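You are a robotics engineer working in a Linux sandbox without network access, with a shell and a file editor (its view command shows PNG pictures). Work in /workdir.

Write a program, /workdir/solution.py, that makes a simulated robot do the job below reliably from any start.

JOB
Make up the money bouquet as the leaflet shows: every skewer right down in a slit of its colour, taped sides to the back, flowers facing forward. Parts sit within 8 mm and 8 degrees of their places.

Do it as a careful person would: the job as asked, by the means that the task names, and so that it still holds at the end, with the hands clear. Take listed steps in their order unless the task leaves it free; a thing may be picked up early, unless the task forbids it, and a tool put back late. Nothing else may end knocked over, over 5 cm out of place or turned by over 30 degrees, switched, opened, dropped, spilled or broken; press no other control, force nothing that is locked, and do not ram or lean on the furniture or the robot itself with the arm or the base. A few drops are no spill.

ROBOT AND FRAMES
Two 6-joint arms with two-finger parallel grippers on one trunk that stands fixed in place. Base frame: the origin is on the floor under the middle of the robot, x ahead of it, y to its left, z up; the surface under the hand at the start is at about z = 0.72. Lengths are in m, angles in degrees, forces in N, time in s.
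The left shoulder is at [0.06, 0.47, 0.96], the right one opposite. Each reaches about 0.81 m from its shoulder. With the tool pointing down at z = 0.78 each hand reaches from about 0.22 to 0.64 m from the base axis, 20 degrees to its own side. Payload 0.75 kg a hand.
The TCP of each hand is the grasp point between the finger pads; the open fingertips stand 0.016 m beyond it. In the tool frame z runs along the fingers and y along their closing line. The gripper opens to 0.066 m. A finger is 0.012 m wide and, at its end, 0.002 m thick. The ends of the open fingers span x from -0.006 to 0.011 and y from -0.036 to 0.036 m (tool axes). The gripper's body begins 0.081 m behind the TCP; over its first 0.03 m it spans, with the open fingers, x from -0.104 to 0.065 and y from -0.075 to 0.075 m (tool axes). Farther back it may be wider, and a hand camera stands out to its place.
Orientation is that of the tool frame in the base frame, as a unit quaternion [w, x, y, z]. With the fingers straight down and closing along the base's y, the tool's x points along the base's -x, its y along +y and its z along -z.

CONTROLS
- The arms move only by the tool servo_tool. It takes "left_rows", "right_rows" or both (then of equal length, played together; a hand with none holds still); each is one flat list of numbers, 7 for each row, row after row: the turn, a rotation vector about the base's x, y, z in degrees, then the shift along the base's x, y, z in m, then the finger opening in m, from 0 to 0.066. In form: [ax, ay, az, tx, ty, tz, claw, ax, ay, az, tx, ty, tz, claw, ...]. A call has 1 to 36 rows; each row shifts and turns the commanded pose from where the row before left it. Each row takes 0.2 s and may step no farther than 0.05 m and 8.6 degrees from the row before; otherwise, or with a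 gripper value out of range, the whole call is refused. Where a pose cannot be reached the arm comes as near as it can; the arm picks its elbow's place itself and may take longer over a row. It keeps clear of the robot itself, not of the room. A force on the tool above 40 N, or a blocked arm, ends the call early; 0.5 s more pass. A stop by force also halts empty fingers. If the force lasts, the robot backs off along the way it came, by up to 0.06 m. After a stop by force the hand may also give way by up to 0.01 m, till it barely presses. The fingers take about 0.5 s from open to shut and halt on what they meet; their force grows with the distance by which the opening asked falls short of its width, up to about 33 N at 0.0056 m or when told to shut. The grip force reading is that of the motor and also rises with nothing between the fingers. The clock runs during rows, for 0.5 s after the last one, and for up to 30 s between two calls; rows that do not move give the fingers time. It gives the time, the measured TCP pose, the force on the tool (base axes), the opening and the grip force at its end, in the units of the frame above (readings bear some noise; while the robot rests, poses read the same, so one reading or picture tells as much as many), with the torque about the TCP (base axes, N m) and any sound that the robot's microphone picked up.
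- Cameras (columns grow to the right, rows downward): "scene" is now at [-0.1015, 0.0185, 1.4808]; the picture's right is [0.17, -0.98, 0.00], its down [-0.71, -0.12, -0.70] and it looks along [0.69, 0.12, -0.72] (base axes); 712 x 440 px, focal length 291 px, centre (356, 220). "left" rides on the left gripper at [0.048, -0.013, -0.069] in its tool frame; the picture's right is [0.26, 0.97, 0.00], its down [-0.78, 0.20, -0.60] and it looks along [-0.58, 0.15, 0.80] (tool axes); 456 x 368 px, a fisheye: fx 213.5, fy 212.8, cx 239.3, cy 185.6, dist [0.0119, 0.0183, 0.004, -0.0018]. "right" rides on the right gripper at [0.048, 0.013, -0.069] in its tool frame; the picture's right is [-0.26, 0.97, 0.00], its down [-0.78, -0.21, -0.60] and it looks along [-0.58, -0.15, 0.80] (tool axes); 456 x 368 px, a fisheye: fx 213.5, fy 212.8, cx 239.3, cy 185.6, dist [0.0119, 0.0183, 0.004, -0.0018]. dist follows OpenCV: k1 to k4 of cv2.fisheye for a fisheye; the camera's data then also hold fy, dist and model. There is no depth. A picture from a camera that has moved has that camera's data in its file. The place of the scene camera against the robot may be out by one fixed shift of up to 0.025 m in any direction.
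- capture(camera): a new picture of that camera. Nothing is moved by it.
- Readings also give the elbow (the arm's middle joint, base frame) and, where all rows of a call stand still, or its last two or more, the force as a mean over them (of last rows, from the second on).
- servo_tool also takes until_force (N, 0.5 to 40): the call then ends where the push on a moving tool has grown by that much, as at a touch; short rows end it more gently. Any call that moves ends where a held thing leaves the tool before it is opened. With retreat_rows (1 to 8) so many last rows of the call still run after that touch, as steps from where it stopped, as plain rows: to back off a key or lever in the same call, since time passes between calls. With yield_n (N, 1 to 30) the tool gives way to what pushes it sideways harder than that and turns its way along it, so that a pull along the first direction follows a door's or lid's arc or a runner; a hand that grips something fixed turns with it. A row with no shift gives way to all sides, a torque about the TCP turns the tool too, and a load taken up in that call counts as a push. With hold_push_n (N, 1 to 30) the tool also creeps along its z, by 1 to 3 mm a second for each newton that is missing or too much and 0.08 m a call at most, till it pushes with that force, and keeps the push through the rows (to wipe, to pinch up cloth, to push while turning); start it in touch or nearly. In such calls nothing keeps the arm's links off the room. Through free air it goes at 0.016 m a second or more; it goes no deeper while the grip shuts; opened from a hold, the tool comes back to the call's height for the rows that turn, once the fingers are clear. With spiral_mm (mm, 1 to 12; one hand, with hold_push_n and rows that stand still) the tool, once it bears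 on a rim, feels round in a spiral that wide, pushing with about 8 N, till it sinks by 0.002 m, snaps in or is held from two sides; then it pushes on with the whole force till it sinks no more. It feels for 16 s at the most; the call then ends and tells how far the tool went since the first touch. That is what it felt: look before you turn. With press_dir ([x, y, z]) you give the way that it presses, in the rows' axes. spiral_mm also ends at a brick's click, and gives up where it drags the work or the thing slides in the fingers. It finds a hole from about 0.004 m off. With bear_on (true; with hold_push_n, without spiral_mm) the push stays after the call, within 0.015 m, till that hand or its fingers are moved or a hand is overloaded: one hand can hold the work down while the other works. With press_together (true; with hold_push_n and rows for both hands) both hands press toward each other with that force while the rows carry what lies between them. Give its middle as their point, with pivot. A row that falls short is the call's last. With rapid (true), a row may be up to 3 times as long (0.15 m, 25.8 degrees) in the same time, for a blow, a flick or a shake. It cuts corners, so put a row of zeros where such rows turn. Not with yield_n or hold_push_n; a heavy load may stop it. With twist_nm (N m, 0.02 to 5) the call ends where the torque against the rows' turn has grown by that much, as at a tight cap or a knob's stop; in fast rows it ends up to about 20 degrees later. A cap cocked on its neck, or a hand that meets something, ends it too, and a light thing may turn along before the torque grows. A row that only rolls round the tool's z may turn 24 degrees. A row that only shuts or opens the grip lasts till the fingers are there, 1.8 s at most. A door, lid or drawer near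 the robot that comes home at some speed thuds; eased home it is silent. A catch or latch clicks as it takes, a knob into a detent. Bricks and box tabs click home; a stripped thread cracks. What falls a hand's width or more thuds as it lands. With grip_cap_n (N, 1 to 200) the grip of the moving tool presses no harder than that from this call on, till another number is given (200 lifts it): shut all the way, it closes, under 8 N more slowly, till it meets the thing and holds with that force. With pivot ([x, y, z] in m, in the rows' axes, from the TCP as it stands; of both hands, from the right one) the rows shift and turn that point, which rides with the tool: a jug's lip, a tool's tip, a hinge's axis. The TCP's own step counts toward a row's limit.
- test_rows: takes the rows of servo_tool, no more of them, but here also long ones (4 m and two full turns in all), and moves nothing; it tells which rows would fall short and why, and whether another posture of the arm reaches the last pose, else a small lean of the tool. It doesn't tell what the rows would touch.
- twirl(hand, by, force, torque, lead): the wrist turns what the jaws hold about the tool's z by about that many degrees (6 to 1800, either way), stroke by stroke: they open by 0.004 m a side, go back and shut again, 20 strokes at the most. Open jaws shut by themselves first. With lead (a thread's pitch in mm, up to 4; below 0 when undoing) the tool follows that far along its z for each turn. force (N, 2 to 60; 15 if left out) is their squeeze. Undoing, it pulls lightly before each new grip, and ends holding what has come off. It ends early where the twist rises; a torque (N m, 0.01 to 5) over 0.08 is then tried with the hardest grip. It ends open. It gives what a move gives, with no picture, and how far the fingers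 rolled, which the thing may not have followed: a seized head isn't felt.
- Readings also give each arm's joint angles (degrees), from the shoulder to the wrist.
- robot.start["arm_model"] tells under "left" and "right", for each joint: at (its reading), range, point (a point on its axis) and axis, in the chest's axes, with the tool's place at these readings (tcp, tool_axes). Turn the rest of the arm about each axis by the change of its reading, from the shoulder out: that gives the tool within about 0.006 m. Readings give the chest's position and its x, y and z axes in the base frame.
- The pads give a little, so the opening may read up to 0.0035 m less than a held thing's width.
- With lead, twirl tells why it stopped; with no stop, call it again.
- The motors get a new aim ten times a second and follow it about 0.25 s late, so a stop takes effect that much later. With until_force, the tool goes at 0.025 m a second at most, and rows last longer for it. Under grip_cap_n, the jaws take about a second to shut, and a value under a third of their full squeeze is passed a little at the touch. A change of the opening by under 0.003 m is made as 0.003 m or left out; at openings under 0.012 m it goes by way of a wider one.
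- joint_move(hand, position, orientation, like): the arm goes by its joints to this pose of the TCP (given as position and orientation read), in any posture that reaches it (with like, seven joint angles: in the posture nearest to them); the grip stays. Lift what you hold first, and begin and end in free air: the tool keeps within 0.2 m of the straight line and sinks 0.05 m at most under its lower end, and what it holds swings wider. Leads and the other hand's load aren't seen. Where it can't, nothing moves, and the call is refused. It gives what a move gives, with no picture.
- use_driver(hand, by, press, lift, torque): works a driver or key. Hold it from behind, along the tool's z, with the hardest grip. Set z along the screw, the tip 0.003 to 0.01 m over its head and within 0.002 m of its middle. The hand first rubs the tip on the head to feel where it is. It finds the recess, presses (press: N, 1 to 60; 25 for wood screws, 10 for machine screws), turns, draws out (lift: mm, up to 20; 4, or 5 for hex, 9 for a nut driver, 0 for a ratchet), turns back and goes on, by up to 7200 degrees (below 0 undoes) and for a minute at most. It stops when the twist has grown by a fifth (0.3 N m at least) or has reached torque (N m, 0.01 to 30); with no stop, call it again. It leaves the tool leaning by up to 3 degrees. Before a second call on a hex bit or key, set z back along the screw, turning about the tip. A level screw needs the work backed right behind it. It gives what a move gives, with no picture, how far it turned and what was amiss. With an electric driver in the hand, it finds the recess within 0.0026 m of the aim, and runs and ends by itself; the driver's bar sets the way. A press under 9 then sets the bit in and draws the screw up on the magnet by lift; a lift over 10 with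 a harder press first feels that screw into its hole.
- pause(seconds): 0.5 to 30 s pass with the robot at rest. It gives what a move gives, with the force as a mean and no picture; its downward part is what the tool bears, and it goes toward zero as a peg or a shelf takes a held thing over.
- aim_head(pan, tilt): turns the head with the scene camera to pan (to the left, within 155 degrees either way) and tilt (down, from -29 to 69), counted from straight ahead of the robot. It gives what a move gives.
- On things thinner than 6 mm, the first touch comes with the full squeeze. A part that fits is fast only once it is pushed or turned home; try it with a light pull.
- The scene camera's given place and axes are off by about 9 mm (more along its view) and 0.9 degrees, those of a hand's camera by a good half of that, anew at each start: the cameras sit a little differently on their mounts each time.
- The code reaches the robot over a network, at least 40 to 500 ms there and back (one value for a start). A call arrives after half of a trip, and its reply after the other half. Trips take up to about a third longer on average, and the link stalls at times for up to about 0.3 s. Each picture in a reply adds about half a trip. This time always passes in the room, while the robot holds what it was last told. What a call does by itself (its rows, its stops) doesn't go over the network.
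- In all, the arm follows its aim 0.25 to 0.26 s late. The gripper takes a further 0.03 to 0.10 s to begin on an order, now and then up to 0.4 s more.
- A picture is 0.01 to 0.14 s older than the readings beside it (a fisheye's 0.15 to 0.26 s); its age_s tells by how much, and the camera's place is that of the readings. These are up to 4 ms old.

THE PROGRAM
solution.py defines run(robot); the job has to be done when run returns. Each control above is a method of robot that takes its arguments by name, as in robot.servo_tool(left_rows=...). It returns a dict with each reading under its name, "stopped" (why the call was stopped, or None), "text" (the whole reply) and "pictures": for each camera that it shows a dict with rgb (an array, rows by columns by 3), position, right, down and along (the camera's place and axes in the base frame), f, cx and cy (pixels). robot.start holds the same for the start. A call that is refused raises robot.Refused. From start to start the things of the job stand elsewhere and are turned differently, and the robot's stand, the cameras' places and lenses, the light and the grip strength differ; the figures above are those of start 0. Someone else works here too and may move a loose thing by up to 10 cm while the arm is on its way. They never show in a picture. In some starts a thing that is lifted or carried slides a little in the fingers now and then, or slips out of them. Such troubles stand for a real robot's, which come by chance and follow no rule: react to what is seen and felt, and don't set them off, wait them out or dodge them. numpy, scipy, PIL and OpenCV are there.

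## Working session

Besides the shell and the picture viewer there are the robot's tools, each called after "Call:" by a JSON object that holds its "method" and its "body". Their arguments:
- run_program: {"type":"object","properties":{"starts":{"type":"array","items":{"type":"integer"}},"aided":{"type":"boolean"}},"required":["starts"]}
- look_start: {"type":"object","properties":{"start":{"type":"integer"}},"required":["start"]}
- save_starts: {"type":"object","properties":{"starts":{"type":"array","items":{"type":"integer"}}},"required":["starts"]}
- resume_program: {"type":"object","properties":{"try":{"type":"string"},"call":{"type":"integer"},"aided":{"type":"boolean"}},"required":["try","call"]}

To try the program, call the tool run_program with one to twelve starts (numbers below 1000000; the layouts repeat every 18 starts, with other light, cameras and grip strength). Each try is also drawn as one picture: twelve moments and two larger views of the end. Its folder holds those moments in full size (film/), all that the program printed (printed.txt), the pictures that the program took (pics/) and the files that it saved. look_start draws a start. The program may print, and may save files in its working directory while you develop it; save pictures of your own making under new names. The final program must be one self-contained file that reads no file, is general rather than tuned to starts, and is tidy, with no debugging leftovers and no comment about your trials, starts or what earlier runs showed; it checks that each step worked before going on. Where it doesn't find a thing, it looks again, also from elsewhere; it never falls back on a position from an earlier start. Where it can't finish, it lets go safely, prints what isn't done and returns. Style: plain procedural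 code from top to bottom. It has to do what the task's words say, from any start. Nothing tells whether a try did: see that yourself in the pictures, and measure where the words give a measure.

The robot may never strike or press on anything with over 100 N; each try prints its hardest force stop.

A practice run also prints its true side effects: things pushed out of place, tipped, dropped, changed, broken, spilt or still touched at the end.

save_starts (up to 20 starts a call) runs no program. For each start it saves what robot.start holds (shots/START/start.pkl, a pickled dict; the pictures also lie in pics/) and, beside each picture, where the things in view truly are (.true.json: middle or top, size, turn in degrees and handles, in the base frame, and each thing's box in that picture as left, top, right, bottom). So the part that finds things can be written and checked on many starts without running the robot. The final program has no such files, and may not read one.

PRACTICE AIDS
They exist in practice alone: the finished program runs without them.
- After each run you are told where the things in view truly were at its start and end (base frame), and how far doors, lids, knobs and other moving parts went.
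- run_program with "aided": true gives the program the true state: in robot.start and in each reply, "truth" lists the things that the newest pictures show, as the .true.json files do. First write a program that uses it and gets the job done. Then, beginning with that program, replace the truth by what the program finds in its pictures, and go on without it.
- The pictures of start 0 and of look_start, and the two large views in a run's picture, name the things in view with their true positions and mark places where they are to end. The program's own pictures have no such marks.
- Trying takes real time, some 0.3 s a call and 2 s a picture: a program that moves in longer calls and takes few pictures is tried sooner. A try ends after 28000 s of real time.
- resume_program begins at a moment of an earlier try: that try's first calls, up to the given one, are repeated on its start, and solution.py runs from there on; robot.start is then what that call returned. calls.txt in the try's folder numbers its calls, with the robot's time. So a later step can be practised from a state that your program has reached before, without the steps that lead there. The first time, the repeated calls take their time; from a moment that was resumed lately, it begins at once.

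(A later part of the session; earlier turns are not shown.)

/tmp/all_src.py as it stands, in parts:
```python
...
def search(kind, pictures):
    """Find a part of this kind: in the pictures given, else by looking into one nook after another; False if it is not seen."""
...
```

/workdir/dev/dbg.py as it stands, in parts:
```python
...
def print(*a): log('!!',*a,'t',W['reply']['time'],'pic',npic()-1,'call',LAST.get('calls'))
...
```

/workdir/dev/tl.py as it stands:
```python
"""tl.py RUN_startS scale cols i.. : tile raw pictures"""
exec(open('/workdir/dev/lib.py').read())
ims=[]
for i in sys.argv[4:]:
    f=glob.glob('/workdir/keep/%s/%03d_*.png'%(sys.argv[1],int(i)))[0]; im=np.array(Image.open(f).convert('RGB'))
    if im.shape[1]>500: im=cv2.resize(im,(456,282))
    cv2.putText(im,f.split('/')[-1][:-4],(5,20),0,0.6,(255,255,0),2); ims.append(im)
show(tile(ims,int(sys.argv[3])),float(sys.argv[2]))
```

```bash
cd /workdir && cat > dev/dg.py <<'E'
"""dg.py glob : daisy grasp history from logs"""
import glob,re,sys,collections
for f in sorted(sum((glob.glob('/workdir/runs/%s*/log.txt'%g) for g in sys.argv[1:]),[])):
    out=[];on=False
    for l in open(f):
        m=re.match(r'CHECK \d+ slit (\d+)',l)
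        if m: on=int(m.group(1))>=10; out.append('\n   '+f.split('/')[-2]+' s'+m.group(1)) if on else 0
        if not on: continue
        w=l.split()
        if l.startswith(' PICK'):
            m=re.search(r"'(\w+)', [\d.]+, '(\S+)",l); out.append('PICK '+(m.group(1)[0]+' '+m.group(2).rstrip("')")+')' if m else 'none'))
        elif l.startswith(' PASS'): out.append('> '+w[4])
        elif l.startswith('  grip'): out.append('[%.1f]'%(float(w[2])*1000))
        elif l.startswith(' PUT'): out.append('PUT')
        elif l.startswith('  enter'): out.append('e'+w[1][0])
        elif l.startswith(' PRESS'): out.append('PRESS')
        elif l.startswith('SOUND'): out.append('*THUD*')
        elif l.startswith('STOPPED'): out.append('*'+('LEFT' if 'left the' in l else 'stop')+'*')
        elif l.startswith('!!') and 'made up' not in l: out.append('!!'+l.split(':')[-1].split(' t ')[0])
    for s in ' '.join(out).split('\n'):
        if s.strip(): print(s.strip())
E
python3 dev/dg.py 04 05 03[6-9] > /tmp/dg.txt; wc -l /tmp/dg.txt; grep "face(" /tmp/dg.txt | cut -c1-330; python3 - <<'E'
import re,collections
c=collections.defaultdict(list)
for l in open('/tmp/dg.txt'):
    for m in re.finditer(r'(PICK \w|>) (\w+)\(\S+ \[([\d.]+)\]',l): c[m.group(1)[0],m.group(2)].append(float(m.group(3)))
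for k,v in c.items(): print(k,len(v),sorted(collections.Counter(v).items()))
E
```

```text
121 /tmp/dg.txt
036_start30 s10 PICK r edge(s38,p-180,u) [4.9] > face(s100,a120,f) [14.9] PUT eT
036_start30 s11 PICK l edge(s18,p160,u) [4.9] > face(s100,a60,f) [14.9] PUT eT
036_start31 s10 PICK r edge(s18,p-180,u) [5.0] > face(s100,a120,f) [14.9] PUT eT
036_start31 s11 PICK r edge(s68,p160,u) [5.0] > edge(s18,p-60,u) [5.0] > face(s100,a60,f) [14.9] PUT eT !! the slits in pink
036_start32 s10 PICK r edge(s38,p-180,u) [5.0] > face(s100,a120,f) !! the hand met something > face(s100,a120,f) [14.6] PUT eT
036_start32 s11 PICK r edge(s68,p-180,u) [5.0] > edge(s18,p-60,u) [4.7] > face(s100,a75,u) [14.9] PUT !! no free way for the right arm PUT eT
036_start33 s10 PICK r edge(s48,p-140,f) [4.8] > face(s100,a120,f) [14.8] PUT eT
036_start33 s11 PICK l edge(s38,p-180,u) [4.8] > face(s100,a75,u) [14.8] PUT eT
036_start34 s10 PICK r edge(s18,p-140,f) [5.0] > face(s100,a120,f) [14.6] PUT eT
036_start34 s11 PICK r edge(s58,p-180,f) [5.0] > edge(s18,p-0,u) [5.0] > face(s100,a75,u) [14.6] PUT eT
036_start35 s10 PICK r edge(s18,p160,u) [4.8] > face(s100,a120,u) [14.7] PUT eT
036_start35 s11 PICK r edge(s58,p-180,f) [4.8] > edge(s18,p-0,u) [4.8] > face(s100,a75,u) [14.7] PUT eT PRESS
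036_start36 s10 PICK r edge(s48,p-140,f) *stop* *stop* *stop* !! no free way for the right arm PICK r edge(s18,p-180,u) [4.9] > face(s100,a120,f) [14.9] PUT eT
036_start36 s11 PICK l edge(s58,p160,u) [4.9] > face(s100,a60,f) [14.9] PUT eT !! the slits in pink
036_start37 s10 PICK r edge(s58,p160,u) [4.8] > face(s100,a120,f) [15.0] PUT eT
036_start37 s11 PICK l edge(s58,p160,u) [4.8] > face(s100,a60,f) [14.6] PUT eT
036_start38 s10 PICK r tips(s31,p170,f<0,0>) [5.0] > face(s100,a120,f) [14.3] PUT eT
036_start38 s11 PICK l edge(s68,p-180,u) [5.0] > face(s100,a60,f) [14.9] PUT eT
036_start39 s10 PICK r edge(s18,p-140,f) [4.8] > face(s100,a120,f) [14.7] PUT eT
036_start39 s11 PICK l edge(s48,p160,f) [4.8] > face(s100,a75,u) [14.7] PUT !! it has moved in the fingers PUT eT eT PRESS
036_start40 s10 PICK r edge(s18,p-180,u) [4.7] > face(s100,a120,f) [14.6] PUT eT
036_start40 s11 PICK l tips(s55,p170,u<0,0>) [4.7] > face(s100,a60,f) [14.6] PUT eT
036_start41 s10 PICK r edge(s18,p-180,u) *stop* !! the hand met something PICK r edge(s18,p-180,f) *stop* !! the hand met something PICK r edge(s38,p-180,u) [4.8] > face(s100,a120,f) [14.8] PUT eT
036_start41 s11 PICK l edge(s48,p160,f) [4.8] > face(s100,a75,u) [14.8] PUT eT
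039_start61 s10 PICK r tips(s31,p-180,u<0,-18>) [3.8] > face(s100,a120,f) [15.1] PUT eT
039_start61 s11 PICK r tips(s63,p-40,u<15,0>) !! no free way for the right arm PICK r tips(s63,p-40,u<15,0>) !! no free way for the right arm PICK r tips(s63,p-40,u<15,0>) [4.8] > edge(s18,p-160,u) *LEFT* !! it has slipped out of the fingers PICK r tips(s63,p-40,u<15,0>) !! no free way for the right arm PICK r tips(s63,p-40,u<15
039_start63 s11 PICK l edge(s18,p-160,f) [4.8] > face(s100,a75,u) [14.8] PUT !! the slit is out of reach > edge(s18,p-160,u) [4.8] > face(s100,a75,u) [14.8] PUT eT !! the slits in red
039_start64 s10 PICK r edge(s48,p-140,f) [4.9] > face(s100,a120,f) [14.8] PUT eT
039_start64 s11 PICK l tips(s55,p160,f<15,0>) [4.9] > face(s100,a75,u) [14.8] PUT eT PRESS
039_start65 s10 PICK r edge(s18,p-160,f) [4.8] > face(s100,a120,f) [14.7] PUT eT
039_start65 s11 PICK r edge(s58,p-180,u) [4.8] > edge(s18,p-60,u) [5.1] > face(s100,a75,u) [14.7] PUT eT
039_start66 s11 PICK l edge(s38,p160,f) [4.9] > face(s100,a75,u) !! it has slipped out of the fingers PICK l edge(s68,p-180,u) [4.4] > face(s100,a60,f) !! the hand met something > face(s100,a75,u) [37.6] *LEFT* PUT !! it is no longer in the hand PICK l edge(s18,p-0,f) [4.9] > face(s100,a75,u) [0.0] !! the fingers closed on nothi
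039_start67 s10 PICK r edge(s18,p-180,u) [4.8] > face(s100,a120,f) [14.7] PUT eT
039_start67 s11 !! it is not where it was PICK r edge(s18,p-180,u) [4.8] > face(s100,a150,f) [14.7] PUT eT !! the slits in yellow, purple
039_start68 s10 PICK r edge(s38,p-180,u) [4.9] > face(s100,a120,f) [14.8] PUT eT
039_start68 s11 PICK r edge(s68,p-180,u) [4.9] > edge(s18,p-60,u) [4.9] > face(s100,a75,u) [14.8] PUT eT PRESS
039_start69 s10 PICK r edge(s48,p-140,f) [5.0] > face(s100,a120,f) [14.9] PUT eT
039_start69 s11 PICK l edge(s38,p-180,u) [5.0] > face(s100,a75,u) [14.9] PUT eT PRESS
039_start70 s10 PICK r edge(s18,p-140,f) [4.8] > face(s100,a120,f) [14.7] PUT !! it has moved in the fingers > edge(s18,p-160,u) !! the grasp is out of reach PUT *LEFT* !! it has slipped out of the fingers PICK l edge(s58,p-180,f) [4.8] > edge(s18,p-0,u) [4.8] > face(s100,a120,f) [14.7] PUT eT
039_start70 s11 PICK r edge(s68,p-180,u) [4.8] > edge(s18,p-60,u) [4.8] > face(s100,a60,f) [14.7] PUT eT
039_start71 s10 PICK r edge(s18,p160,u) [4.9] > face(s100,a120,u) [14.8] PUT eT
039_start71 s11 PICK r edge(s58,p-180,u) [4.9] > edge(s18,p-60,u) [4.6] > face(s100,a75,u) [14.8] PUT eT
039_start78 s10 PICK r tips(s63,p170,f<0,0>) [4.8] > face(s100,a120,f) !! it has slipped out of the fingers !!!! the red daisy is nowhere to be seen
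039_start78 s11 PICK l edge(s18,p-180,u) [4.8] > face(s100,a75,u) [14.9] PUT eT !! the slits in red
040_start79 s10 PICK l tips(s63,p160,u<0,-18>) [4.7] > edge(s18,p-60,u) [4.7] > face(s100,a120,f)
040_start80 s10 PICK r tips(s15,p170,f<0,0>) *stop* [4.9] > face(s100,a120,f) [14.7] PUT eT
040_start82 s10 PICK r edge(s48,p-140,f) [4.9] > face(s100,a120,f) [14.6] PUT
040_start83 s10 PICK r edge(s38,p-180,f) [4.7] > face(s100,a120,f) [14.9] PUT eT
040_start84 s10 PICK r edge(s28,p-180,u) [4.9] > face(s100,a120,f) [14.5] PUT eT
040_start85 s10 PICK r edge(s18,p-180,u) [4.8] > face(s100,a120,f) [14.6] PUT eT
040_start85 s11 PICK r edge(s18,p-180,u) [3.1] > edge(s58,p-0,u) [4.8] > face(s100,a75,u) [15.0] PUT eT
040_start87 s10 PICK r edge(s48,p-140,f) [4.8] > face(s100,a120,f) [14.6] PUT eT
040_start96 s10 PICK r tips(s63,p170,f<0,0>) [4.9] > face(s100,a120,f) [14.8] PUT
042_start111 s10 PICK r edge(s28,p-140,f) [4.9] > face(s100,a120,f) [14.7] PUT eT
042_start111 s11 PICK l edge(s48,p160,f) [4.9] > face(s100,a75,u) [14.7] PUT eT
042_start115 s10 PICK l tips(s63,p160,u<0,-18>) [4.8] > edge(s18,p-60,u) [4.8] > face(s100,a120,f) [14.6] PUT eT
042_start116 s10 PICK r tips(s15,p170,f<0,0>) !! the hand met something PICK r tips(s15,p170,u<0,0>) [4.9] > face(s100,a120,f) [14.7] PUT eT
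042_start116 s11 PICK l edge(s48,p-180,u) [3.2] > face(s100,a75,u) [14.7] PUT eT
042_start117 s10 PICK r edge(s18,p-160,u) [4.8] > face(s100,a120,f) [14.8] PUT eT
042_start117 s11 PICK l edge(s18,p-160,f) [4.8] > face(s100,a75,u) [14.8] PUT eT
046_start115 s11 PICK r tips(s55,p-30,f<20,0>) [0.0] !! the fingers closed on nothing PICK r tips(s45,p-35,u<25,0>) [0.0] !! the fingers closed on nothing PICK r tips(s35,p-35,u<35,0>) [0.0] !! the fingers closed on nothing PICK r tips(s30,p-30,f<35,0>) *stop* [0.0] !! the fingers closed on nothing PICK r tips(s30,p-30,f<35,0>) 
055_start115 s11 PICK l rim(face,k-150,p20,f) [39.4] > face(s100,a75,u) [14.7] PUT eT PRESS
056_start126 s10 PICK r tips(s15,p-180,u<15,0>) [3.4] [3.4] > face(s100,a120,f) [14.6] PUT eT
056_start126 s11 PICK l edge(s58,p160,u) [4.9] > face(s100,a60,f) [14.8] PUT eT
056_start129 s10 PICK r edge(s28,p-140,f) [5.1] > face(s100,a120,f) [14.7] PUT eT
056_start129 s11 PICK l edge(s48,p160,f) [5.1] > face(s100,a75,u) [14.7] PUT eT
056_start131 s10 PICK r edge(s58,p-180,u) [4.8] > face(s100,a120,f) [14.8] PUT eT
056_start131 s11 PICK l edge(s48,p160,f) [4.8] > face(s100,a75,u) [14.8] PUT !! it has moved in the fingers PUT eT PRESS
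056_start132 s10 PICK r edge(s58,p-180,u) [4.8] > face(s100,a120,f) [14.8] PUT eT
056_start132 s11 PICK l edge(s18,p-180,u) [3.6] > face(s100,a75,u) [14.8] PUT eT
056_start133 s10 PICK l tips(s63,p160,u<0,-18>) [5.6] [4.9] > edge(s18,p-60,u) [4.9] > face(s100,a120,f) [14.7] PUT eT
056_start133 s11 PICK r tips(s55,p-35,u<10,0T>) [5.6] [4.9] > edge(s18,p-160,u) [4.9] > face(s100,a75,u) [14.7] PUT eT PRESS
056_start134 s11 PICK l tips(s15,p-180,u<0,0>) [3.6] [3.6] > face(s100,a75,u) [14.8] PUT eT
056_start134 s10 PICK r edge(s38,p-180,f) [4.9] > face(s100,a120,f) [14.6] PUT eT !! the slits in yellow
056_start135 s10 PICK r edge(s18,p-160,u) [4.8] > face(s100,a120,f) [14.6] PUT eT
056_start135 s11 PICK l edge(s18,p-160,f) [4.8] > face(s100,a75,u) [14.7] PUT eT PRESS
056_start137 s10 PICK r edge(s38,p-180,u) [5.0] > face(s100,a120,f) [14.8] PUT eT
056_start137 s11 PICK r edge(s68,p-180,u) [5.0] > edge(s18,p-60,u) [5.0] > face(s100,a75,u) [14.6] PUT eT
056_start139 s10 PICK r edge(s18,p-180,u) [4.8] > face(s100,a120,f) [14.7] PUT *LEFT* !! it has slipped out of the fingers PICK l tips(s63,p40,u<15,0T>) [0.0] [0.0] !! the fingers closed on nothing PICK l tips(s63,p40,u<0,0>) [14.7] [5.8] [4.8] > edge(s18,p-160,u) [5.1] > face(s100,a120,f) [14.7] PUT eT
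056_start139 s11 PICK r edge(s18,p-180,u) [3.5] > edge(s58,p-0,u) [5.1] > face(s100,a75,u) [15.0] PUT eT PRESS
056_start142 s10 PICK r edge(s18,p-140,f) [4.9] > face(s100,a120,f) [14.7] PUT eT
056_start142 s11 PICK r edge(s68,p-180,u) [4.9] > edge(s18,p-60,u) [4.9] > face(s100,a75,u) [14.7] PUT eT
056_start151 s10 PICK l tips(s63,p160,u<0,-18>) [5.7] [5.1] > edge(s18,p-60,u) [5.1] > face(s100,a120,f) [14.6] PUT eT
056_start151 s11 PICK r tips(s51,p-35,u<10,0T>) [5.4] [5.1] > edge(s18,p-160,u) [5.1] > face(s100,a75,u) [14.9] PUT eT
056_start152 s11 PICK l edge(s18,p-180,u) [4.9] > face(s100,a75,u) [14.6] PUT eT
056_start152 s10 PICK r edge(s38,p-180,f) [4.9] > face(s100,a120,f) [14.6] PUT eT
058_start183 s10 PICK r edge(s28,p-140,f) [4.8] > face(s100,a120,f) [14.7] PUT eT
058_start183 s11 PICK l edge(s48,p160,f) [4.8] > face(s100,a75,u) [14.7] PUT eT
058_start184 s10 PICK r edge(s18,p-180,u) [4.7] > face(s100,a120,f) [14.8] PUT eT
058_start184 s11 PICK l edge(s68,p-180,u) *stop* !! the hand met something PICK l tips(s47,p170,u<0,0>) [5.4] [4.7] > face(s100,a60,f) [14.8] PUT eT
058_start185 s10 PICK r edge(s58,p-180,u) [4.9] > face(s100,a120,f) [14.7] PUT eT
058_start185 s11 PICK l edge(s48,p160,f) [4.9] > face(s100,a75,u) [14.7] PUT eT
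058_start188 s11 PICK l edge(s18,p-180,u) [3.5] > face(s100,a75,u) [14.7] PUT eT
058_start188 s10 PICK r edge(s38,p-180,u) [4.7] > face(s100,a120,f) [14.7] PUT eT
058_start190 s10 PICK r edge(s38,p-140,f) [4.7] > face(s100,a120,f) [14.9] PUT eT
058_start190 s11 PICK l edge(s58,p160,f) [4.7] > face(s100,a75,u) [14.6] PUT eT
058_start192 s10 PICK r edge(s28,p-180,u) [0.0] !! the fingers closed on nothing !! it is not where it was PICK l edge(s68,p-180,u) [4.8] > edge(s18,p-60,u) [4.8] > face(s100,a120,f) [14.6] PUT eT
058_start192 s11 PICK l edge(s38,p160,f) [4.8] > face(s100,a75,u) [14.8] PUT eT
058_start193 s10 PICK r edge(s18,p-180,u) [4.8] > face(s100,a120,f) [14.7] PUT eT
058_start193 s11 PICK r edge(s68,p160,u) [4.8] > edge(s18,p-60,u) [4.8] > face(s100,a60,f) [14.8] PUT eT
058_start194 s10 PICK r edge(s38,p-180,u) [4.9] > face(s100,a120,f) [15.0] PUT eT
058_start194 s11 PICK r edge(s68,p-180,u) [4.9] > edge(s18,p-60,u) [4.8] > face(s100,a75,u) [14.8] PUT eT PRESS PRESS
058_start195 s10 PICK r edge(s48,p-140,f) [5.1] > face(s100,a120,f) [14.7] PUT eT
058_start195 s11 PICK l edge(s38,p-180,u) [3.6] > face(s100,a75,u) [14.7] PUT eT
058_start196 s10 PICK r edge(s18,p-140,f) [5.0] > face(s100,a120,f) [14.6] PUT eT
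058_start196 s11 PICK r edge(s58,p-180,f) [5.0] > edge(s18,p-0,u) [5.0] > face(s100,a75,u) [14.6] PUT eT
058_start197 s10 !! it is not where it was PICK r edge(s18,p-140,f) [4.8] > face(s100,a120,f) [14.8] PUT eT
058_start197 s11 PICK r edge(s58,p-180,f) [4.8] > edge(s18,p-0,u) [3.0] > face(s100,a75,u) [14.8] PUT eT
058_start208 s10 PICK r edge(s18,p-160,f) [4.8] > face(s100,a120,f) [14.7] PUT eT
058_start208 s11 PICK l edge(s58,p160,f) [4.8] > face(s100,a75,u) [14.7] PUT eT
('P', 'edge') 94 [(0.0, 1), (3.1, 1), (3.2, 1), (3.5, 2), (3.6, 2), (4.4, 1), (4.7, 6), (4.8, 39), (4.9, 25), (5.0, 13), (5.1, 3)]
('>', 'face') 116 [(0.0, 3), (0.2, 1), (0.4, 1), (14.3, 1), (14.5, 1), (14.6, 21), (14.7, 38), (14.8, 29), (14.9, 15), (15.0, 4), (15.1, 1), (37.6, 1)]
('>', 'edge') 28 [(3.0, 1), (4.6, 1), (4.7, 2), (4.8, 11), (4.9, 4), (5.0, 4), (5.1, 5)]
('P', 'tips') 41 [(0.0, 12), (0.3, 1), (0.5, 1), (0.6, 1), (0.8, 1), (3.4, 1), (3.6, 1), (3.8, 1), (4.6, 2), (4.7, 2), (4.8, 4), (4.9, 3), (5.0, 2), (5.4, 2), (5.6, 2), (5.7, 1), (5.8, 1), (6.4, 1), (6.6, 1), (14.7, 1)]
('P', 'rim') 1 [(39.4, 1)]
```

```bash
cd /workdir && python3 - <<'E'
c=[l.split() for l in open('runs/059_start211/calls.txt')]
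c={int(x[0]):(float(x[1]),x[-1]) for x in c if x[0].isdigit()}
for a,b in ((1180,1196),(1301,1319),(1449,1467),(1578,1594),(1722,1737)):
    print(a,' '.join('%d:%s%.1f'%(i%100,c[i][1][0],c[i][0]-c[i-1][0]) for i in range(a+1,b+1)))
E
python3 dev/tl.py 059_start211 1.15 3 1367 1372 1515 1519 1650 1653
```

```text
1180 81:s2.7 82:s1.9 83:s1.4 84:s1.3 85:s1.3 86:s1.3 87:s1.1 88:s2.4 89:s1.6 90:s1.1 91:j1.1 92:s2.4 93:s5.0 94:s5.0 95:s1.7 96:c0.3
1301 2:s4.0 3:j1.5 4:s3.9 5:s1.9 6:s1.1 7:s1.3 8:s1.3 9:s1.1 10:s1.1 11:s2.5 12:s1.6 13:s1.0 14:j1.1 15:s2.3 16:s6.6 17:s4.2 18:s1.6 19:c0.4
1449 50:s8.4 51:s8.1 52:s1.3 53:s1.9 54:s1.1 55:s1.3 56:s1.3 57:s1.3 58:s2.5 59:s1.5 60:s1.4 61:j1.1 62:s2.3 63:s4.7 64:s8.3 65:s4.9 66:s1.7 67:c0.4
1578 79:s3.8 80:s2.0 81:s1.2 82:s1.3 83:s1.4 84:s1.2 85:s2.5 86:s1.5 87:s1.7 88:j1.1 89:s2.6 90:s5.5 91:s8.2 92:s1.1 93:s1.7 94:c0.4
1722 23:s8.6 24:s2.6 25:s1.9 26:s1.1 27:s1.3 28:s1.3 29:s1.2 30:s2.7 31:s1.5 32:s2.1 33:s2.5 34:s4.7 35:s4.4 36:s1.7 37:c0.4
```

View /workdir/pics/z.png

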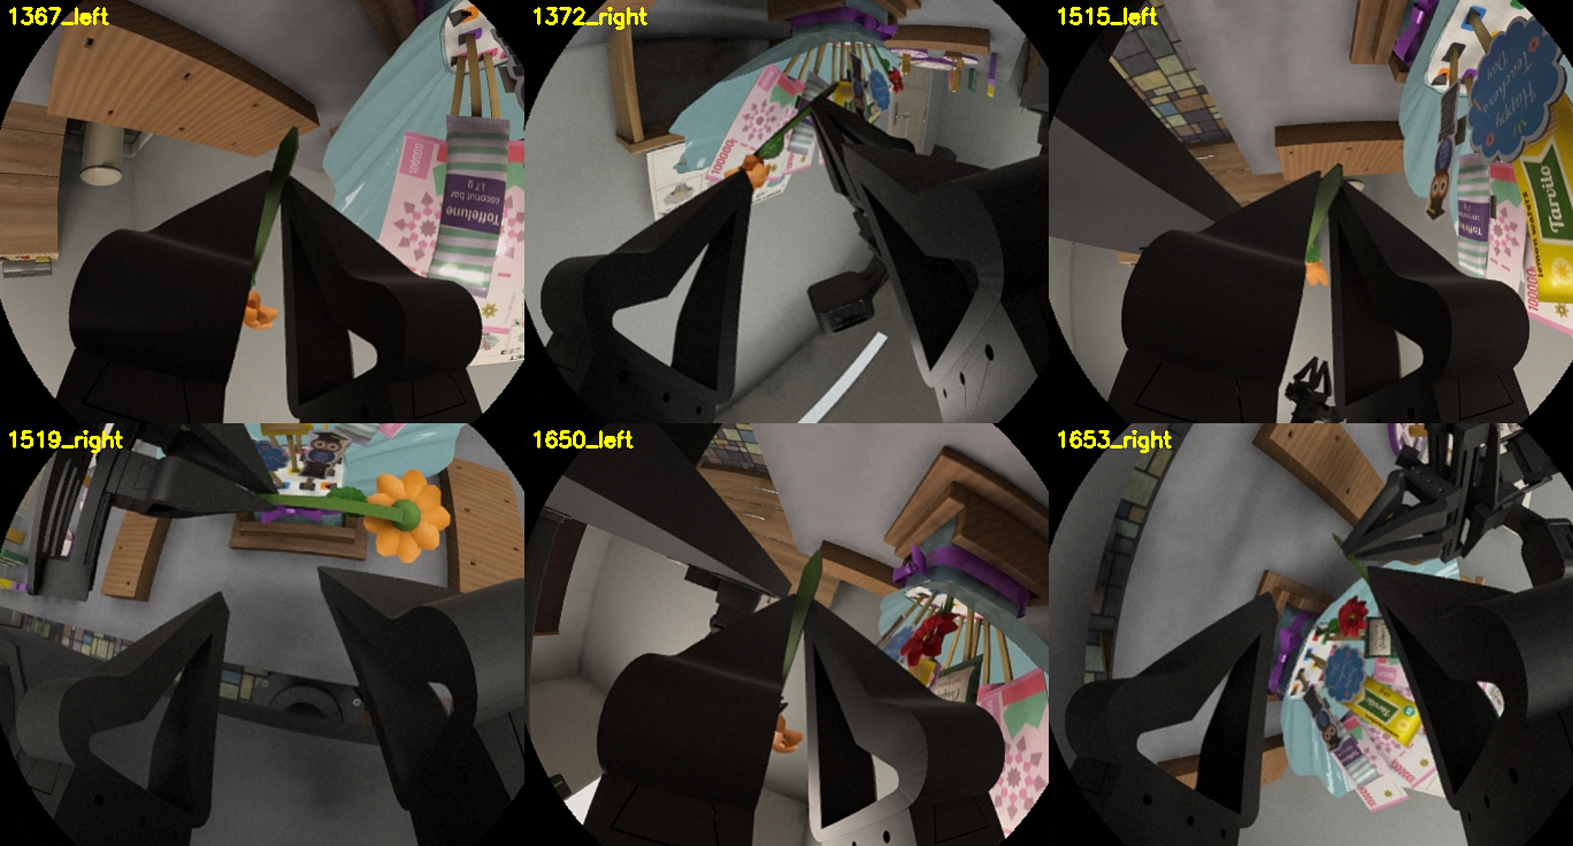

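```bash
cd /workdir && cat > dev/probe_drop.py <<'E'
import numpy as np
def show(tag, r):
    print(tag, r.get('time'), r.get('stopped'), r.get('sound') or '', *['| %s %s w %s g %s F %s T %s'%(h[0], r[h+'_position'], r.get(h+'_opening'), r.get(h+'_gripper_force'), r.get(h+'_force'), r.get(h+'_torque')) for h in ('left','right')])
def look(robot, tag):
    for c in ('left','right'):
        r=robot.capture(camera=c)
    for t in r.get('truth') or []:
        if 'orange silk' in str(t.get('name','')): print('  ', tag, t['centre'], t['yaw'], t.get('tilt'))
def run(robot):
    show('start', robot.start); print(robot.start['left_orientation'], robot.start['right_orientation'])
    look(robot,'before')
    Z=[0,0,0,0,0,0,0]*3
    r=robot.servo_tool(right_rows=Z, grip_cap_n=15)
    r=robot.servo_tool(right_rows=Z); show('shut',r)
    look(robot,'held by both')
    for cap in (6,3,1):
        r=robot.servo_tool(left_rows=Z*2, grip_cap_n=cap); show('cap %d'%cap,r)
        look(robot,'eased')
    r=robot.servo_tool(left_rows=[0,0,0,0,0,0,0.022]*3, grip_cap_n=200); show('left open',r)
    look(robot,'left open')
E
cp dev/probe_drop.py solution.py
```

```text
(no output)
```

Call:
{"method": "resume_program", "body": {"try": "059_start211", "call": 1187, "aided": true}}

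```text
start 211: the program ran to its end; ended at 2798 s after 18 calls; force stops 0; side effects: mb orange is still touched; picture: runs/062_start211/film.png
truly, at the start (base frame, m): banknote on a skewer middle [0.292, 0.255, 0.849], turned -90.0 degrees; banknote on a skewer middle [0.352, 0.3, 0.849], turned -90.0 degrees; banknote on a skewer middle [0.412, 0.255, 0.849], turned -90.0 degrees; banknote on a skewer middle [0.472, 0.3, 0.849], turned -90.0 degrees; banknote on a skewer middle [0.532, 0.255, 0.849], turned -90.0 degrees; yellow wafers on a skewer middle [0.527, -0.205, 0.82], turned -90.0 degrees; green crackers on a skewer middle [0.488, -0.28, 0.809], turned -90.0 degrees; purple sweet on a skewer middle [0.447, -0.205, 0.818], turned -90.0 degrees; blue greeting on a skewer middle [0.415, -0.28, 0.792], turned -90.0 degrees; black owl on a skewer middle [0.374, -0.205, 0.798], turned -90.0 degrees; red silk daisy middle [0.293, -0.092, 0.728], turned -179.0 degrees; orange silk daisy middle [0.365, -0.302, 0.751], turned 116.0 degrees; wrapped foot with marked slits middle [0.485, 0.02, 0.868], turned -90.0 degrees; pink thank-you topper middle [0.376, 0.456, 0.78], turned -90.0 degrees; bouquet leaflet middle [0.736, 0.02, 1.069], turned -90.0 degrees; purple sweet carton middle [0.27, 0.46, 0.755], turned -90.0 degrees
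truly, at the end (base frame, m): banknote on a skewer middle [0.492, 0.018, 0.885], turned -90.0 degrees; banknote on a skewer middle [0.484, 0.065, 0.881], turned -87.0 degrees; banknote on a skewer middle [0.484, -0.027, 0.881], turned -93.0 degrees; banknote on a skewer middle [0.475, 0.108, 0.872], turned -83.0 degrees; banknote on a skewer middle [0.475, -0.069, 0.872], turned -97.0 degrees; yellow wafers on a skewer middle [0.431, 0.018, 0.859], turned -90.0 degrees; green crackers on a skewer middle [0.431, 0.076, 0.843], turned -90.0 degrees; purple sweet on a skewer middle [0.431, -0.039, 0.852], turned -90.0 degrees; blue greeting on a skewer middle [0.403, 0.036, 0.828], turned -92.0 degrees; black owl on a skewer middle [0.402, -0.008, 0.833], turned -86.0 degrees; red silk daisy middle [0.403, 0.074, 0.816], turned -101.0 degrees; orange silk daisy middle [0.307, 0.0, 0.892], turned -1.0 degrees; wrapped foot with marked slits middle [0.486, 0.02, 0.868], turned -90.0 degrees; bouquet leaflet middle [0.736, 0.02, 1.069], turned -90.0 degrees
start 2778.8 None  | l [0.3125, 0.0209, 0.8992] w 0.0052 g 32.9 F [-0.3, -1.1, 0.9] T [0.0, 0.1, -0.1] | r [0.2856, -0.0351, 0.9157] w 0.038 g 0.2 F [-1.4, -2.5, 1.0] T [-0.04, 0.02, 0.09]
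[-0.227, -0.616, 0.691, -0.304] [-0.381, 0.918, 0.089, -0.064]
   before [0.311, 0.0, 0.895] 22.0 47
shut 2783.9 None  | l [0.3126, 0.0213, 0.899] w 0.0052 g 32.9 F [0.9, 0.7, 1.4] T [0.03, 0.1, -0.15] | r [0.2865, -0.0339, 0.9159] w 0.022 g 12.7 F [-0.9, -2.3, 0.7] T [-0.06, -0.02, 0.08]
   held by both [0.311, 0.0, 0.894] 22.0 47
cap 6 2787.2 None  | l [0.3134, 0.0216, 0.8991] w 0.0056 g 5.4 F [-0.8, -0.8, 0.6] T [0.01, -0.08, 0.05] | r [0.2868, -0.0334, 0.9164] w 0.0148 g 14.3 F [-2.8, -1.8, 0.9] T [0.08, -0.02, 0.0]
   eased [0.308, 0.0, 0.893] -1.0 48
cap 3 2790.4 None  | l [0.3134, 0.0216, 0.8991] w 0.0056 g 5.7 F [-0.1, -0.8, 0.4] T [0.0, -0.08, 0.04] | r [0.2868, -0.0334, 0.9164] w 0.0148 g 14.6 F [-1.5, -0.8, 1.3] T [0.08, -0.07, -0.04]
   eased [0.308, 0.0, 0.893] -1.0 48
cap 1 2793.6 None  | l [0.3116, 0.0216, 0.898] w 0.0058 g 3.8 F [-0.7, 0.1, -0.3] T [0.02, 0.0, -0.03] | r [0.2851, -0.0329, 0.9156] w 0.0148 g 14.3 F [-1.1, -1.8, 2.5] T [0.04, -0.07, -0.01]
   eased [0.307, 0.0, 0.892] -1.0 48
left open 2796.5 None  | l [0.3121, 0.0217, 0.8979] w 0.0218 g 0.0 F [0.6, -0.2, 0.0] T [-0.03, 0.07, -0.08] | r [0.2851, -0.0329, 0.9156] w 0.0148 g 14.1 F [-0.6, -1.1, -0.6] T [0.03, 0.0, 0.0]
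   left open [0.307, 0.0, 0.892] -1.0 48
```

Call:
{"method": "resume_program", "body": {"try": "059_start211", "call": 1310, "aided": true}}

```text
start 211: the program ran to its end; ended at 3083 s after 18 calls; force stops 0; side effects: mb orange is still touched; picture: runs/063_start211/film.png
truly, at the start (base frame, m): banknote on a skewer middle [0.292, 0.255, 0.849], turned -90.0 degrees; banknote on a skewer middle [0.352, 0.3, 0.849], turned -90.0 degrees; banknote on a skewer middle [0.412, 0.255, 0.849], turned -90.0 degrees; banknote on a skewer middle [0.472, 0.3, 0.849], turned -90.0 degrees; banknote on a skewer middle [0.532, 0.255, 0.849], turned -90.0 degrees; yellow wafers on a skewer middle [0.527, -0.205, 0.82], turned -90.0 degrees; green crackers on a skewer middle [0.488, -0.28, 0.809], turned -90.0 degrees; purple sweet on a skewer middle [0.447, -0.205, 0.818], turned -90.0 degrees; blue greeting on a skewer middle [0.415, -0.28, 0.792], turned -90.0 degrees; black owl on a skewer middle [0.374, -0.205, 0.798], turned -90.0 degrees; red silk daisy middle [0.293, -0.092, 0.728], turned -179.0 degrees; orange silk daisy middle [0.365, -0.302, 0.751], turned 116.0 degrees; wrapped foot with marked slits middle [0.485, 0.02, 0.868], turned -90.0 degrees; pink thank-you topper middle [0.376, 0.456, 0.78], turned -90.0 degrees; bouquet leaflet middle [0.736, 0.02, 1.069], turned -90.0 degrees; purple sweet carton middle [0.27, 0.46, 0.755], turned -90.0 degrees
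truly, at the end (base frame, m): banknote on a skewer middle [0.492, 0.018, 0.885], turned -90.0 degrees; banknote on a skewer middle [0.484, 0.065, 0.881], turned -87.0 degrees; banknote on a skewer middle [0.484, -0.027, 0.881], turned -93.0 degrees; banknote on a skewer middle [0.475, 0.108, 0.872], turned -83.0 degrees; banknote on a skewer middle [0.475, -0.069, 0.872], turned -97.0 degrees; yellow wafers on a skewer middle [0.431, 0.018, 0.859], turned -90.0 degrees; green crackers on a skewer middle [0.431, 0.076, 0.843], turned -90.0 degrees; purple sweet on a skewer middle [0.431, -0.039, 0.852], turned -90.0 degrees; blue greeting on a skewer middle [0.403, 0.036, 0.828], turned -92.0 degrees; black owl on a skewer middle [0.402, -0.008, 0.833], turned -86.0 degrees; orange silk daisy middle [0.368, -0.151, 0.903], turned -143.0 degrees; wrapped foot with marked slits middle [0.486, 0.02, 0.868], turned -90.0 degrees; bouquet leaflet middle [0.736, 0.02, 1.069], turned -90.0 degrees
start 3065.4 None  | l [0.3581, -0.1201, 0.884] w 0.0062 g 3.4 F [-0.7, -1.8, -2.0] T [0.05, 0.08, 0.05] | r [0.3742, -0.1778, 0.9229] w 0.038 g 0.2 F [-2.1, -1.4, 1.1] T [0.0, 0.02, 0.12]
[0.369, 0.459, 0.808, -0.006] [0.101, -0.335, 0.827, 0.441]
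   before [0.367, -0.152, 0.9] -119.0 52
shut 3070.4 None  | l [0.3582, -0.1201, 0.884] w 0.0062 g 3.7 F [0.7, -0.3, -3.2] T [0.04, 0.04, 0.02] | r [0.3756, -0.177, 0.9223] w 0.0212 g 15.8 F [-0.9, -1.7, 1.0] T [0.05, 0.04, 0.0]
   held by both [0.367, -0.152, 0.9] -119.0 51
cap 6 3073.6 None  | l [0.3582, -0.1201, 0.8841] w 0.0058 g 8.0 F [-0.2, 0.0, -3.6] T [-0.03, 0.08, -0.01] | r [0.3756, -0.177, 0.9223] w 0.0212 g 16.0 F [-0.8, -1.3, 1.2] T [0.0, -0.01, 0.02]
   eased [0.367, -0.152, 0.9] -120.0 51
cap 3 3076.9 None  | l [0.3583, -0.1201, 0.8842] w 0.006 g 3.9 F [-0.3, 0.8, -3.5] T [-0.05, 0.06, -0.01] | r [0.3757, -0.1771, 0.9223] w 0.0212 g 15.7 F [-1.1, -1.6, 0.8] T [0.06, 0.02, 0.04]
   eased [0.367, -0.152, 0.9] -121.0 51
cap 1 3079.2 stopped in row 3 (right hand): the held thing left the tool; the commanded pose is now the measured one  | l [0.3579, -0.1214, 0.8857] w 0.006 g 1.8 F [0.0, -0.6, -2.0] T [-0.05, -0.05, -0.09] | r [0.376, -0.1775, 0.9223] w 0.0148 g 15.1 F [-1.2, -1.0, 0.8] T [0.03, 0.08, 0.05]
   eased [0.368, -0.151, 0.903] -143.0 51
left open 3082.1 None  | l [0.3579, -0.1213, 0.8856] w 0.0218 g 0.1 F [0.3, -1.4, 0.2] T [0.01, -0.04, 0.01] | r [0.376, -0.1775, 0.9223] w 0.0146 g 14.2 F [1.6, -0.2, 0.1] T [0.03, 0.02, -0.01]
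   left open [0.368, -0.151, 0.903] -143.0 51
```

```bash
cd /workdir && cp bak/solution_059.py solution.py
```

```text
(no output)
```

```bash
cd /workdir && python3 - <<'E'
c=[l.split() for l in open('runs/059_start211/calls.txt')]
c={int(x[0]):(float(x[1]),x[-1]) for x in c if x[0].isdigit()}
for a,b in ((1269,1311),(1425,1449),(1552,1578)):
    print(a,' '.join('%d:%s%.1f'%(i%100,c[i][1][0],c[i][0]-c[i-1][0]) for i in range(a+1,b+1)))
import glob,re,collections
d=collections.defaultdict(list); g=[]
for f in glob.glob('runs/0[345]*/log.txt'):
    kind=st=None
    for l in open(f):
        if l.startswith(' PICK'):
            kind=l[6:].split(' (')[0]; m=re.search(r", '(\w+)\(",l); st=m and m.group(1)
        elif l.startswith(' PASS'): st=l.split()[4].split('(')[0]
        elif l.startswith(' PRESS'): st=None
        elif l.startswith('  grip') and st:
            w=l.split()
            if st=='face' and 'daisy' not in kind: d[kind].append(round(float(w[2])*1000,1))
            if st in('front','edge') and len(w)>3: g.append(round(float(w[3])/5)*5)
for k,v in d.items(): print(k,sorted(v))
print(collections.Counter(g))
E
grep -h "left the" runs/0[345]*/log.txt | sed 's/[0-9.]\+/N/g' | sort | uniq -c
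cat > solution.py <<'E'
def run(robot):
    for i in range(4):
        r=robot.start if i==0 else robot.pause(seconds=2) if i<3 else robot.servo_tool(left_rows=[0]*21)
        print(r['time'],r['left_opening'],r['left_gripper_force'],r['left_position'],r['left_orientation'])
    print([t for t in robot.capture(camera='left')['truth'] if 'orange silk' in t['name']])
E
```

```text
1269 70:s4.6 71:s3.6 72:j1.4 73:j1.3 74:s3.7 75:c0.4 76:s1.5 77:s1.3 78:s1.5 79:s1.2 80:s1.1 81:s1.1 82:s1.1 83:s1.1 84:s1.2 85:s1.1 86:s1.1 87:s1.1 88:s1.7 89:s1.9 90:s1.5 91:s1.5 92:s1.4 93:s2.7 94:s7.7 95:s1.5 96:c0.4 97:s4.6 98:j1.6 99:s3.7 0:s1.1 1:c0.4 2:s4.0 3:j1.5 4:s3.9 5:s1.9 6:s1.1 7:s1.3 8:s1.3 9:s1.1 10:s1.1 11:s2.5
1425 26:s6.9 27:j1.5 28:s4.8 29:s1.8 30:s1.2 31:s1.3 32:s1.3 33:s1.2 34:s1.7 35:s1.5 36:s1.7 37:s2.5 38:s6.5 39:s8.9 40:s1.7 41:s1.9 42:c0.4 43:s8.9 44:s3.3 45:s1.1 46:c0.4 47:s7.7 48:s1.1 49:c0.4
1552 53:s1.5 54:s1.0 55:s1.4 56:s1.3 57:s1.2 58:s1.2 59:s1.1 60:s1.1 61:s1.1 62:s1.1 63:s1.1 64:s1.1 65:s1.1 66:s1.7 67:s4.3 68:s1.5 69:s1.4 70:s1.5 71:s2.7 72:s11.2 73:s2.5 74:s1.5 75:c0.4 76:s6.5 77:s1.1 78:c0.4
note [0.0, 0.0, 0.0, 0.0, 0.0, 0.0, 0.0, 0.0, 0.0, 0.0, 0.0, 0.0, 0.0, 0.0, 0.0, 0.0, 0.0, 0.0, 0.0, 0.0, 0.0, 0.0, 0.0, 0.0, 0.0, 0.0, 0.0, 0.0, 0.0, 0.0, 0.0, 0.0, 0.0, 0.0, 0.0, 0.0, 0.0, 0.0, 0.0, 0.0, 0.0, 0.0, 0.0, 0.0, 0.0, 0.0, 0.0, 0.0, 0.0, 0.0, 0.0, 0.0, 0.0, 0.0, 0.0, 0.0, 0.0, 0.0, 0.0, 0.0, 0.0, 0.0, 0.0, 0.0, 0.0, 0.0, 0.0, 0.0, 0.0, 0.0, 0.0, 0.0, 0.0, 0.0, 0.0, 0.0, 0.0, 0.0, 0.0, 0.0, 0.0, 0.0, 0.0, 0.0, 0.0, 0.0, 0.0, 0.0, 0.0, 0.0, 0.0, 0.0, 0.0, 0.0, 0.0, 0.0, 0.0, 0.0, 0.0, 0.0, 0.0, 0.0, 0.0, 0.0, 0.0, 0.0, 0.0, 0.0, 0.0, 0.0, 0.0, 0.0, 0.0, 0.0, 0.0, 0.0, 0.0, 0.0, 0.0, 0.0, 0.0, 0.0, 0.0, 0.0, 0.0, 0.0, 0.0, 0.0, 0.0, 0.0, 0.0, 0.0, 0.0, 0.0,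 0.0, 0.0, 0.0, 0.0, 0.0, 0.0, 0.0, 0.0, 0.0, 0.0, 0.0, 0.0, 0.0, 0.0, 0.0, 0.0, 0.0, 0.0, 0.0, 0.0, 0.0, 0.0, 0.0, 0.0, 0.1, 0.1, 0.1, 0.1, 0.1, 0.1, 0.1, 0.1, 0.2, 0.2, 0.2, 0.2, 0.2, 0.2, 0.2, 0.2, 0.2, 0.2, 0.2, 0.2, 0.2, 0.2, 0.2, 0.2, 0.2, 0.2, 0.2, 0.2, 0.2, 0.2, 0.2, 0.2, 0.2, 0.2, 0.2, 0.2, 0.2, 0.2, 0.2, 0.2, 0.2, 0.2, 0.2, 0.3, 0.3, 0.3, 0.3, 0.3, 0.3, 0.3, 0.3, 0.3, 0.3, 0.3, 0.3, 0.3, 0.3, 0.3, 0.3, 0.3, 0.3, 0.3, 0.3, 0.3, 0.3, 0.3, 0.3, 0.3, 0.4, 2.4, 2.6, 2.7, 2.8, 2.8, 2.8, 2.8, 2.8, 2.8, 2.8, 2.9, 2.9, 2.9, 2.9, 2.9, 2.9, 2.9, 2.9, 2.9, 2.9, 2.9, 2.9, 2.9, 2.9, 2.9, 2.9, 2.9, 2.9, 2.9, 2.9, 2.9, 2.9, 2.9, 2.9, 2.9, 2.9, 3.0, 3.0, 3.0, 3.0, 3.0, 3.0, 3.0, 3.0, 3.0, 3.0, 3.0, 3.0, 3.0, 3.0, 3.0, 3.0, 3.0, 3.0, 3.0, 3.0, 3.0, 3.0, 3.0, 3.1, 3.1, 3.1, 3.1, 3.1, 3.1, 3.1, 3.1, 3.1, 3.1, 3.1, 3.1, 3.1, 3.1, 3.1, 3.1, 3.1, 3.1, 3.1, 3.1, 3.1, 3.1, 3.1, 3.1, 3.1, 3.1, 3.1, 3.1, 3.2, 3.2, 3.2, 3.2, 3.2, 3.2, 3.2, 3.3, 3.3, 3.3]
wafers [7.7, 9.9, 11.9, 12.2, 12.2, 12.2, 12.3, 12.3, 12.3, 12.3, 12.4, 12.4, 12.4, 12.4, 12.5, 12.5, 12.5, 12.5, 12.5, 12.5, 12.5, 12.5, 12.5, 12.5, 12.5, 12.6, 12.6, 12.6, 12.6, 12.6, 12.6, 12.6, 12.6, 12.6, 12.6, 12.6, 12.6, 12.6, 12.6, 12.6, 12.6, 12.6, 12.6, 12.6, 12.6, 12.6, 12.7, 12.7, 12.7, 12.7, 12.7, 12.7, 12.7, 12.7, 12.7, 12.7, 12.7, 12.8, 12.8, 12.8, 12.8, 12.8, 12.8, 12.8, 12.8, 12.8, 12.8, 12.8, 12.8, 12.8, 12.9, 12.9, 12.9, 12.9, 12.9, 12.9, 12.9, 12.9, 12.9, 12.9, 12.9, 12.9, 12.9, 12.9, 13.0, 13.0, 13.0, 13.0, 13.1, 13.2, 13.2, 13.2, 13.2, 13.3, 13.3, 13.3, 13.3, 13.3]
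crackers [0.0, 2.3, 10.2, 10.5, 11.2, 11.3, 11.4, 11.5, 11.5, 11.5, 11.5, 11.5, 11.5, 11.5, 11.5, 11.5, 11.5, 11.5, 11.5, 11.5, 11.5, 11.6, 11.6, 11.6, 11.6, 11.6, 11.6, 11.6, 11.6, 11.6, 11.6, 11.6, 11.7, 11.7, 11.7, 11.7, 11.7, 11.7, 11.7, 11.7, 11.7, 11.8, 11.8, 11.8, 11.8, 11.8, 11.8, 11.8, 11.8, 11.8, 11.8, 11.8, 11.8, 11.8, 11.8, 11.8, 11.8, 11.8, 11.8, 11.8, 11.8, 11.8, 11.8, 11.9, 11.9, 11.9, 11.9, 11.9, 11.9, 11.9, 11.9, 11.9, 11.9, 11.9, 11.9, 11.9, 11.9, 12.0, 12.0, 12.0, 12.0, 12.0, 12.0, 12.0, 12.0, 12.0, 12.0, 12.0, 12.1, 12.1, 12.1, 12.2, 12.2, 12.2, 12.2, 12.2, 12.2, 12.3, 12.3, 13.0]
sweet [5.3, 10.8, 10.9, 11.0, 11.1, 11.2, 11.2, 11.5, 11.6, 11.7, 11.8, 11.8, 11.8, 11.8, 11.9, 11.9, 11.9, 11.9, 11.9, 11.9, 11.9, 12.0, 12.0, 12.0, 12.1, 12.2, 12.2, 12.2, 12.3, 12.3, 12.3, 12.4, 12.4, 12.4, 12.5, 12.5, 12.5, 12.5, 12.5, 12.5, 12.5, 12.5, 12.5, 12.5, 12.6, 12.6, 12.6, 12.6, 12.6, 12.6, 12.6, 12.6, 12.6, 12.6, 12.6, 12.6, 12.6, 12.6, 12.6, 12.6, 12.6, 12.6, 12.6, 12.6, 12.6, 12.6, 12.6, 12.6, 12.6, 12.7, 12.7, 12.7, 12.7, 12.7, 12.7, 12.7, 12.8, 12.8, 12.8, 12.8, 12.8, 12.8, 12.8, 12.8, 12.8, 12.8, 12.8, 12.8, 12.9, 12.9, 12.9, 12.9, 12.9, 12.9, 13.0, 13.2, 13.3, 13.3, 13.4, 13.4, 13.6, 13.9, 32.5]
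owl [0.0, 0.0, 0.0, 0.0, 0.0, 0.0, 0.0, 0.0, 0.0, 0.0, 0.0, 0.0, 0.0, 0.0, 0.0, 0.0, 0.0, 0.0, 0.0, 0.0, 0.0, 0.0, 0.0, 0.0, 0.0, 0.0, 0.0, 0.0, 0.0, 0.0, 0.0, 0.0, 0.0, 0.0, 0.0, 0.0, 0.0, 0.0, 0.0, 0.0, 2.6, 2.6, 2.6, 2.7, 2.7, 2.7, 2.7, 2.8, 2.8, 2.8, 2.8, 2.8, 2.8, 2.8, 2.8, 2.9, 2.9, 2.9, 2.9, 2.9, 2.9, 2.9, 2.9, 2.9, 2.9, 2.9, 2.9, 2.9, 2.9, 2.9, 2.9, 2.9, 2.9, 2.9, 3.0, 3.0, 3.0, 3.0, 3.0, 3.0, 3.0, 3.0, 3.0, 3.0, 3.0, 3.0, 3.0, 3.0, 3.0, 3.0, 3.0, 3.1, 3.1, 3.1, 3.1, 3.2, 3.2, 3.2, 3.3]
greeting [3.1, 3.2, 3.2, 3.2, 3.2, 3.2, 3.2, 3.2, 3.2, 3.2, 3.2, 3.2, 3.2, 3.2, 3.2, 3.3, 3.3, 3.3, 3.3, 3.3, 3.3, 3.4, 3.5]
Counter({35: 598, 25: 295, 30: 249, 20: 86})
     14 STOPPED N servo_tool stopped in row N (left hand): the held thing left the tool; the commanded pose is now the measured one [] call N
     32 STOPPED N servo_tool stopped in row N (right hand): the held thing left the tool; the commanded pose is now the measured one [] call N
```

Call:
{"method": "resume_program", "body": {"try": "059_start211", "call": 1292, "aided": true}}

```text
start 211: the program ran to its end; ended at 3033 s after 4 calls; force stops 0; side effects: mb orange is still touched; picture: runs/064_start211/film.png
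truly, at the start (base frame, m): banknote on a skewer middle [0.292, 0.255, 0.849], turned -90.0 degrees; banknote on a skewer middle [0.352, 0.3, 0.849], turned -90.0 degrees; banknote on a skewer middle [0.412, 0.255, 0.849], turned -90.0 degrees; banknote on a skewer middle [0.472, 0.3, 0.849], turned -90.0 degrees; banknote on a skewer middle [0.532, 0.255, 0.849], turned -90.0 degrees; yellow wafers on a skewer middle [0.527, -0.205, 0.82], turned -90.0 degrees; green crackers on a skewer middle [0.488, -0.28, 0.809], turned -90.0 degrees; purple sweet on a skewer middle [0.447, -0.205, 0.818], turned -90.0 degrees; blue greeting on a skewer middle [0.415, -0.28, 0.792], turned -90.0 degrees; black owl on a skewer middle [0.374, -0.205, 0.798], turned -90.0 degrees; red silk daisy middle [0.293, -0.092, 0.728], turned -179.0 degrees; orange silk daisy middle [0.365, -0.302, 0.751], turned 116.0 degrees; wrapped foot with marked slits middle [0.485, 0.02, 0.868], turned -90.0 degrees; pink thank-you topper middle [0.376, 0.456, 0.78], turned -90.0 degrees; bouquet leaflet middle [0.736, 0.02, 1.069], turned -90.0 degrees; purple sweet carton middle [0.27, 0.46, 0.755], turned -90.0 degrees
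truly, at the end (base frame, m): banknote on a skewer middle [0.492, 0.018, 0.885], turned -90.0 degrees; banknote on a skewer middle [0.484, 0.065, 0.881], turned -87.0 degrees; banknote on a skewer middle [0.484, -0.027, 0.881], turned -93.0 degrees; banknote on a skewer middle [0.475, 0.108, 0.872], turned -83.0 degrees; banknote on a skewer middle [0.475, -0.069, 0.872], turned -97.0 degrees; yellow wafers on a skewer middle [0.431, 0.018, 0.859], turned -90.0 degrees; green crackers on a skewer middle [0.431, 0.076, 0.843], turned -90.0 degrees; purple sweet on a skewer middle [0.431, -0.039, 0.852], turned -90.0 degrees; black owl on a skewer middle [0.402, -0.008, 0.833], turned -86.0 degrees; orange silk daisy middle [0.272, 0.012, 0.728], turned 101.0 degrees; wrapped foot with marked slits middle [0.486, 0.02, 0.868], turned -90.0 degrees; purple sweet carton middle [0.27, 0.46, 0.755], turned -90.0 degrees
3024.5 0.0062 3.6 [0.305, 0.0185, 0.7367] [0.004, 0.996, 0.089, -0.013]
3027.4 0.0062 4.1 [0.305, 0.0184, 0.7367] [0.004, 0.996, 0.089, -0.013]
3030.3 0.0062 4.0 [0.305, 0.0184, 0.7367] [0.004, 0.996, 0.089, -0.013]
3031.9 0.0062 4.1 [0.305, 0.0184, 0.7367] [0.004, 0.996, 0.089, -0.013]
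[{'name': 'orange silk daisy', 'centre': [0.272, 0.012, 0.728], 'size': [0.04, 0.016, 0.12], 'yaw': 101.0, 'tilt': 90, 'foot_top_z': [0.712, 0.744]}]
```

```bash
cd /workdir && cp solution.py dev/probe_grip.py; cp bak/solution_059.py solution.py
```

```text
(no output)
```

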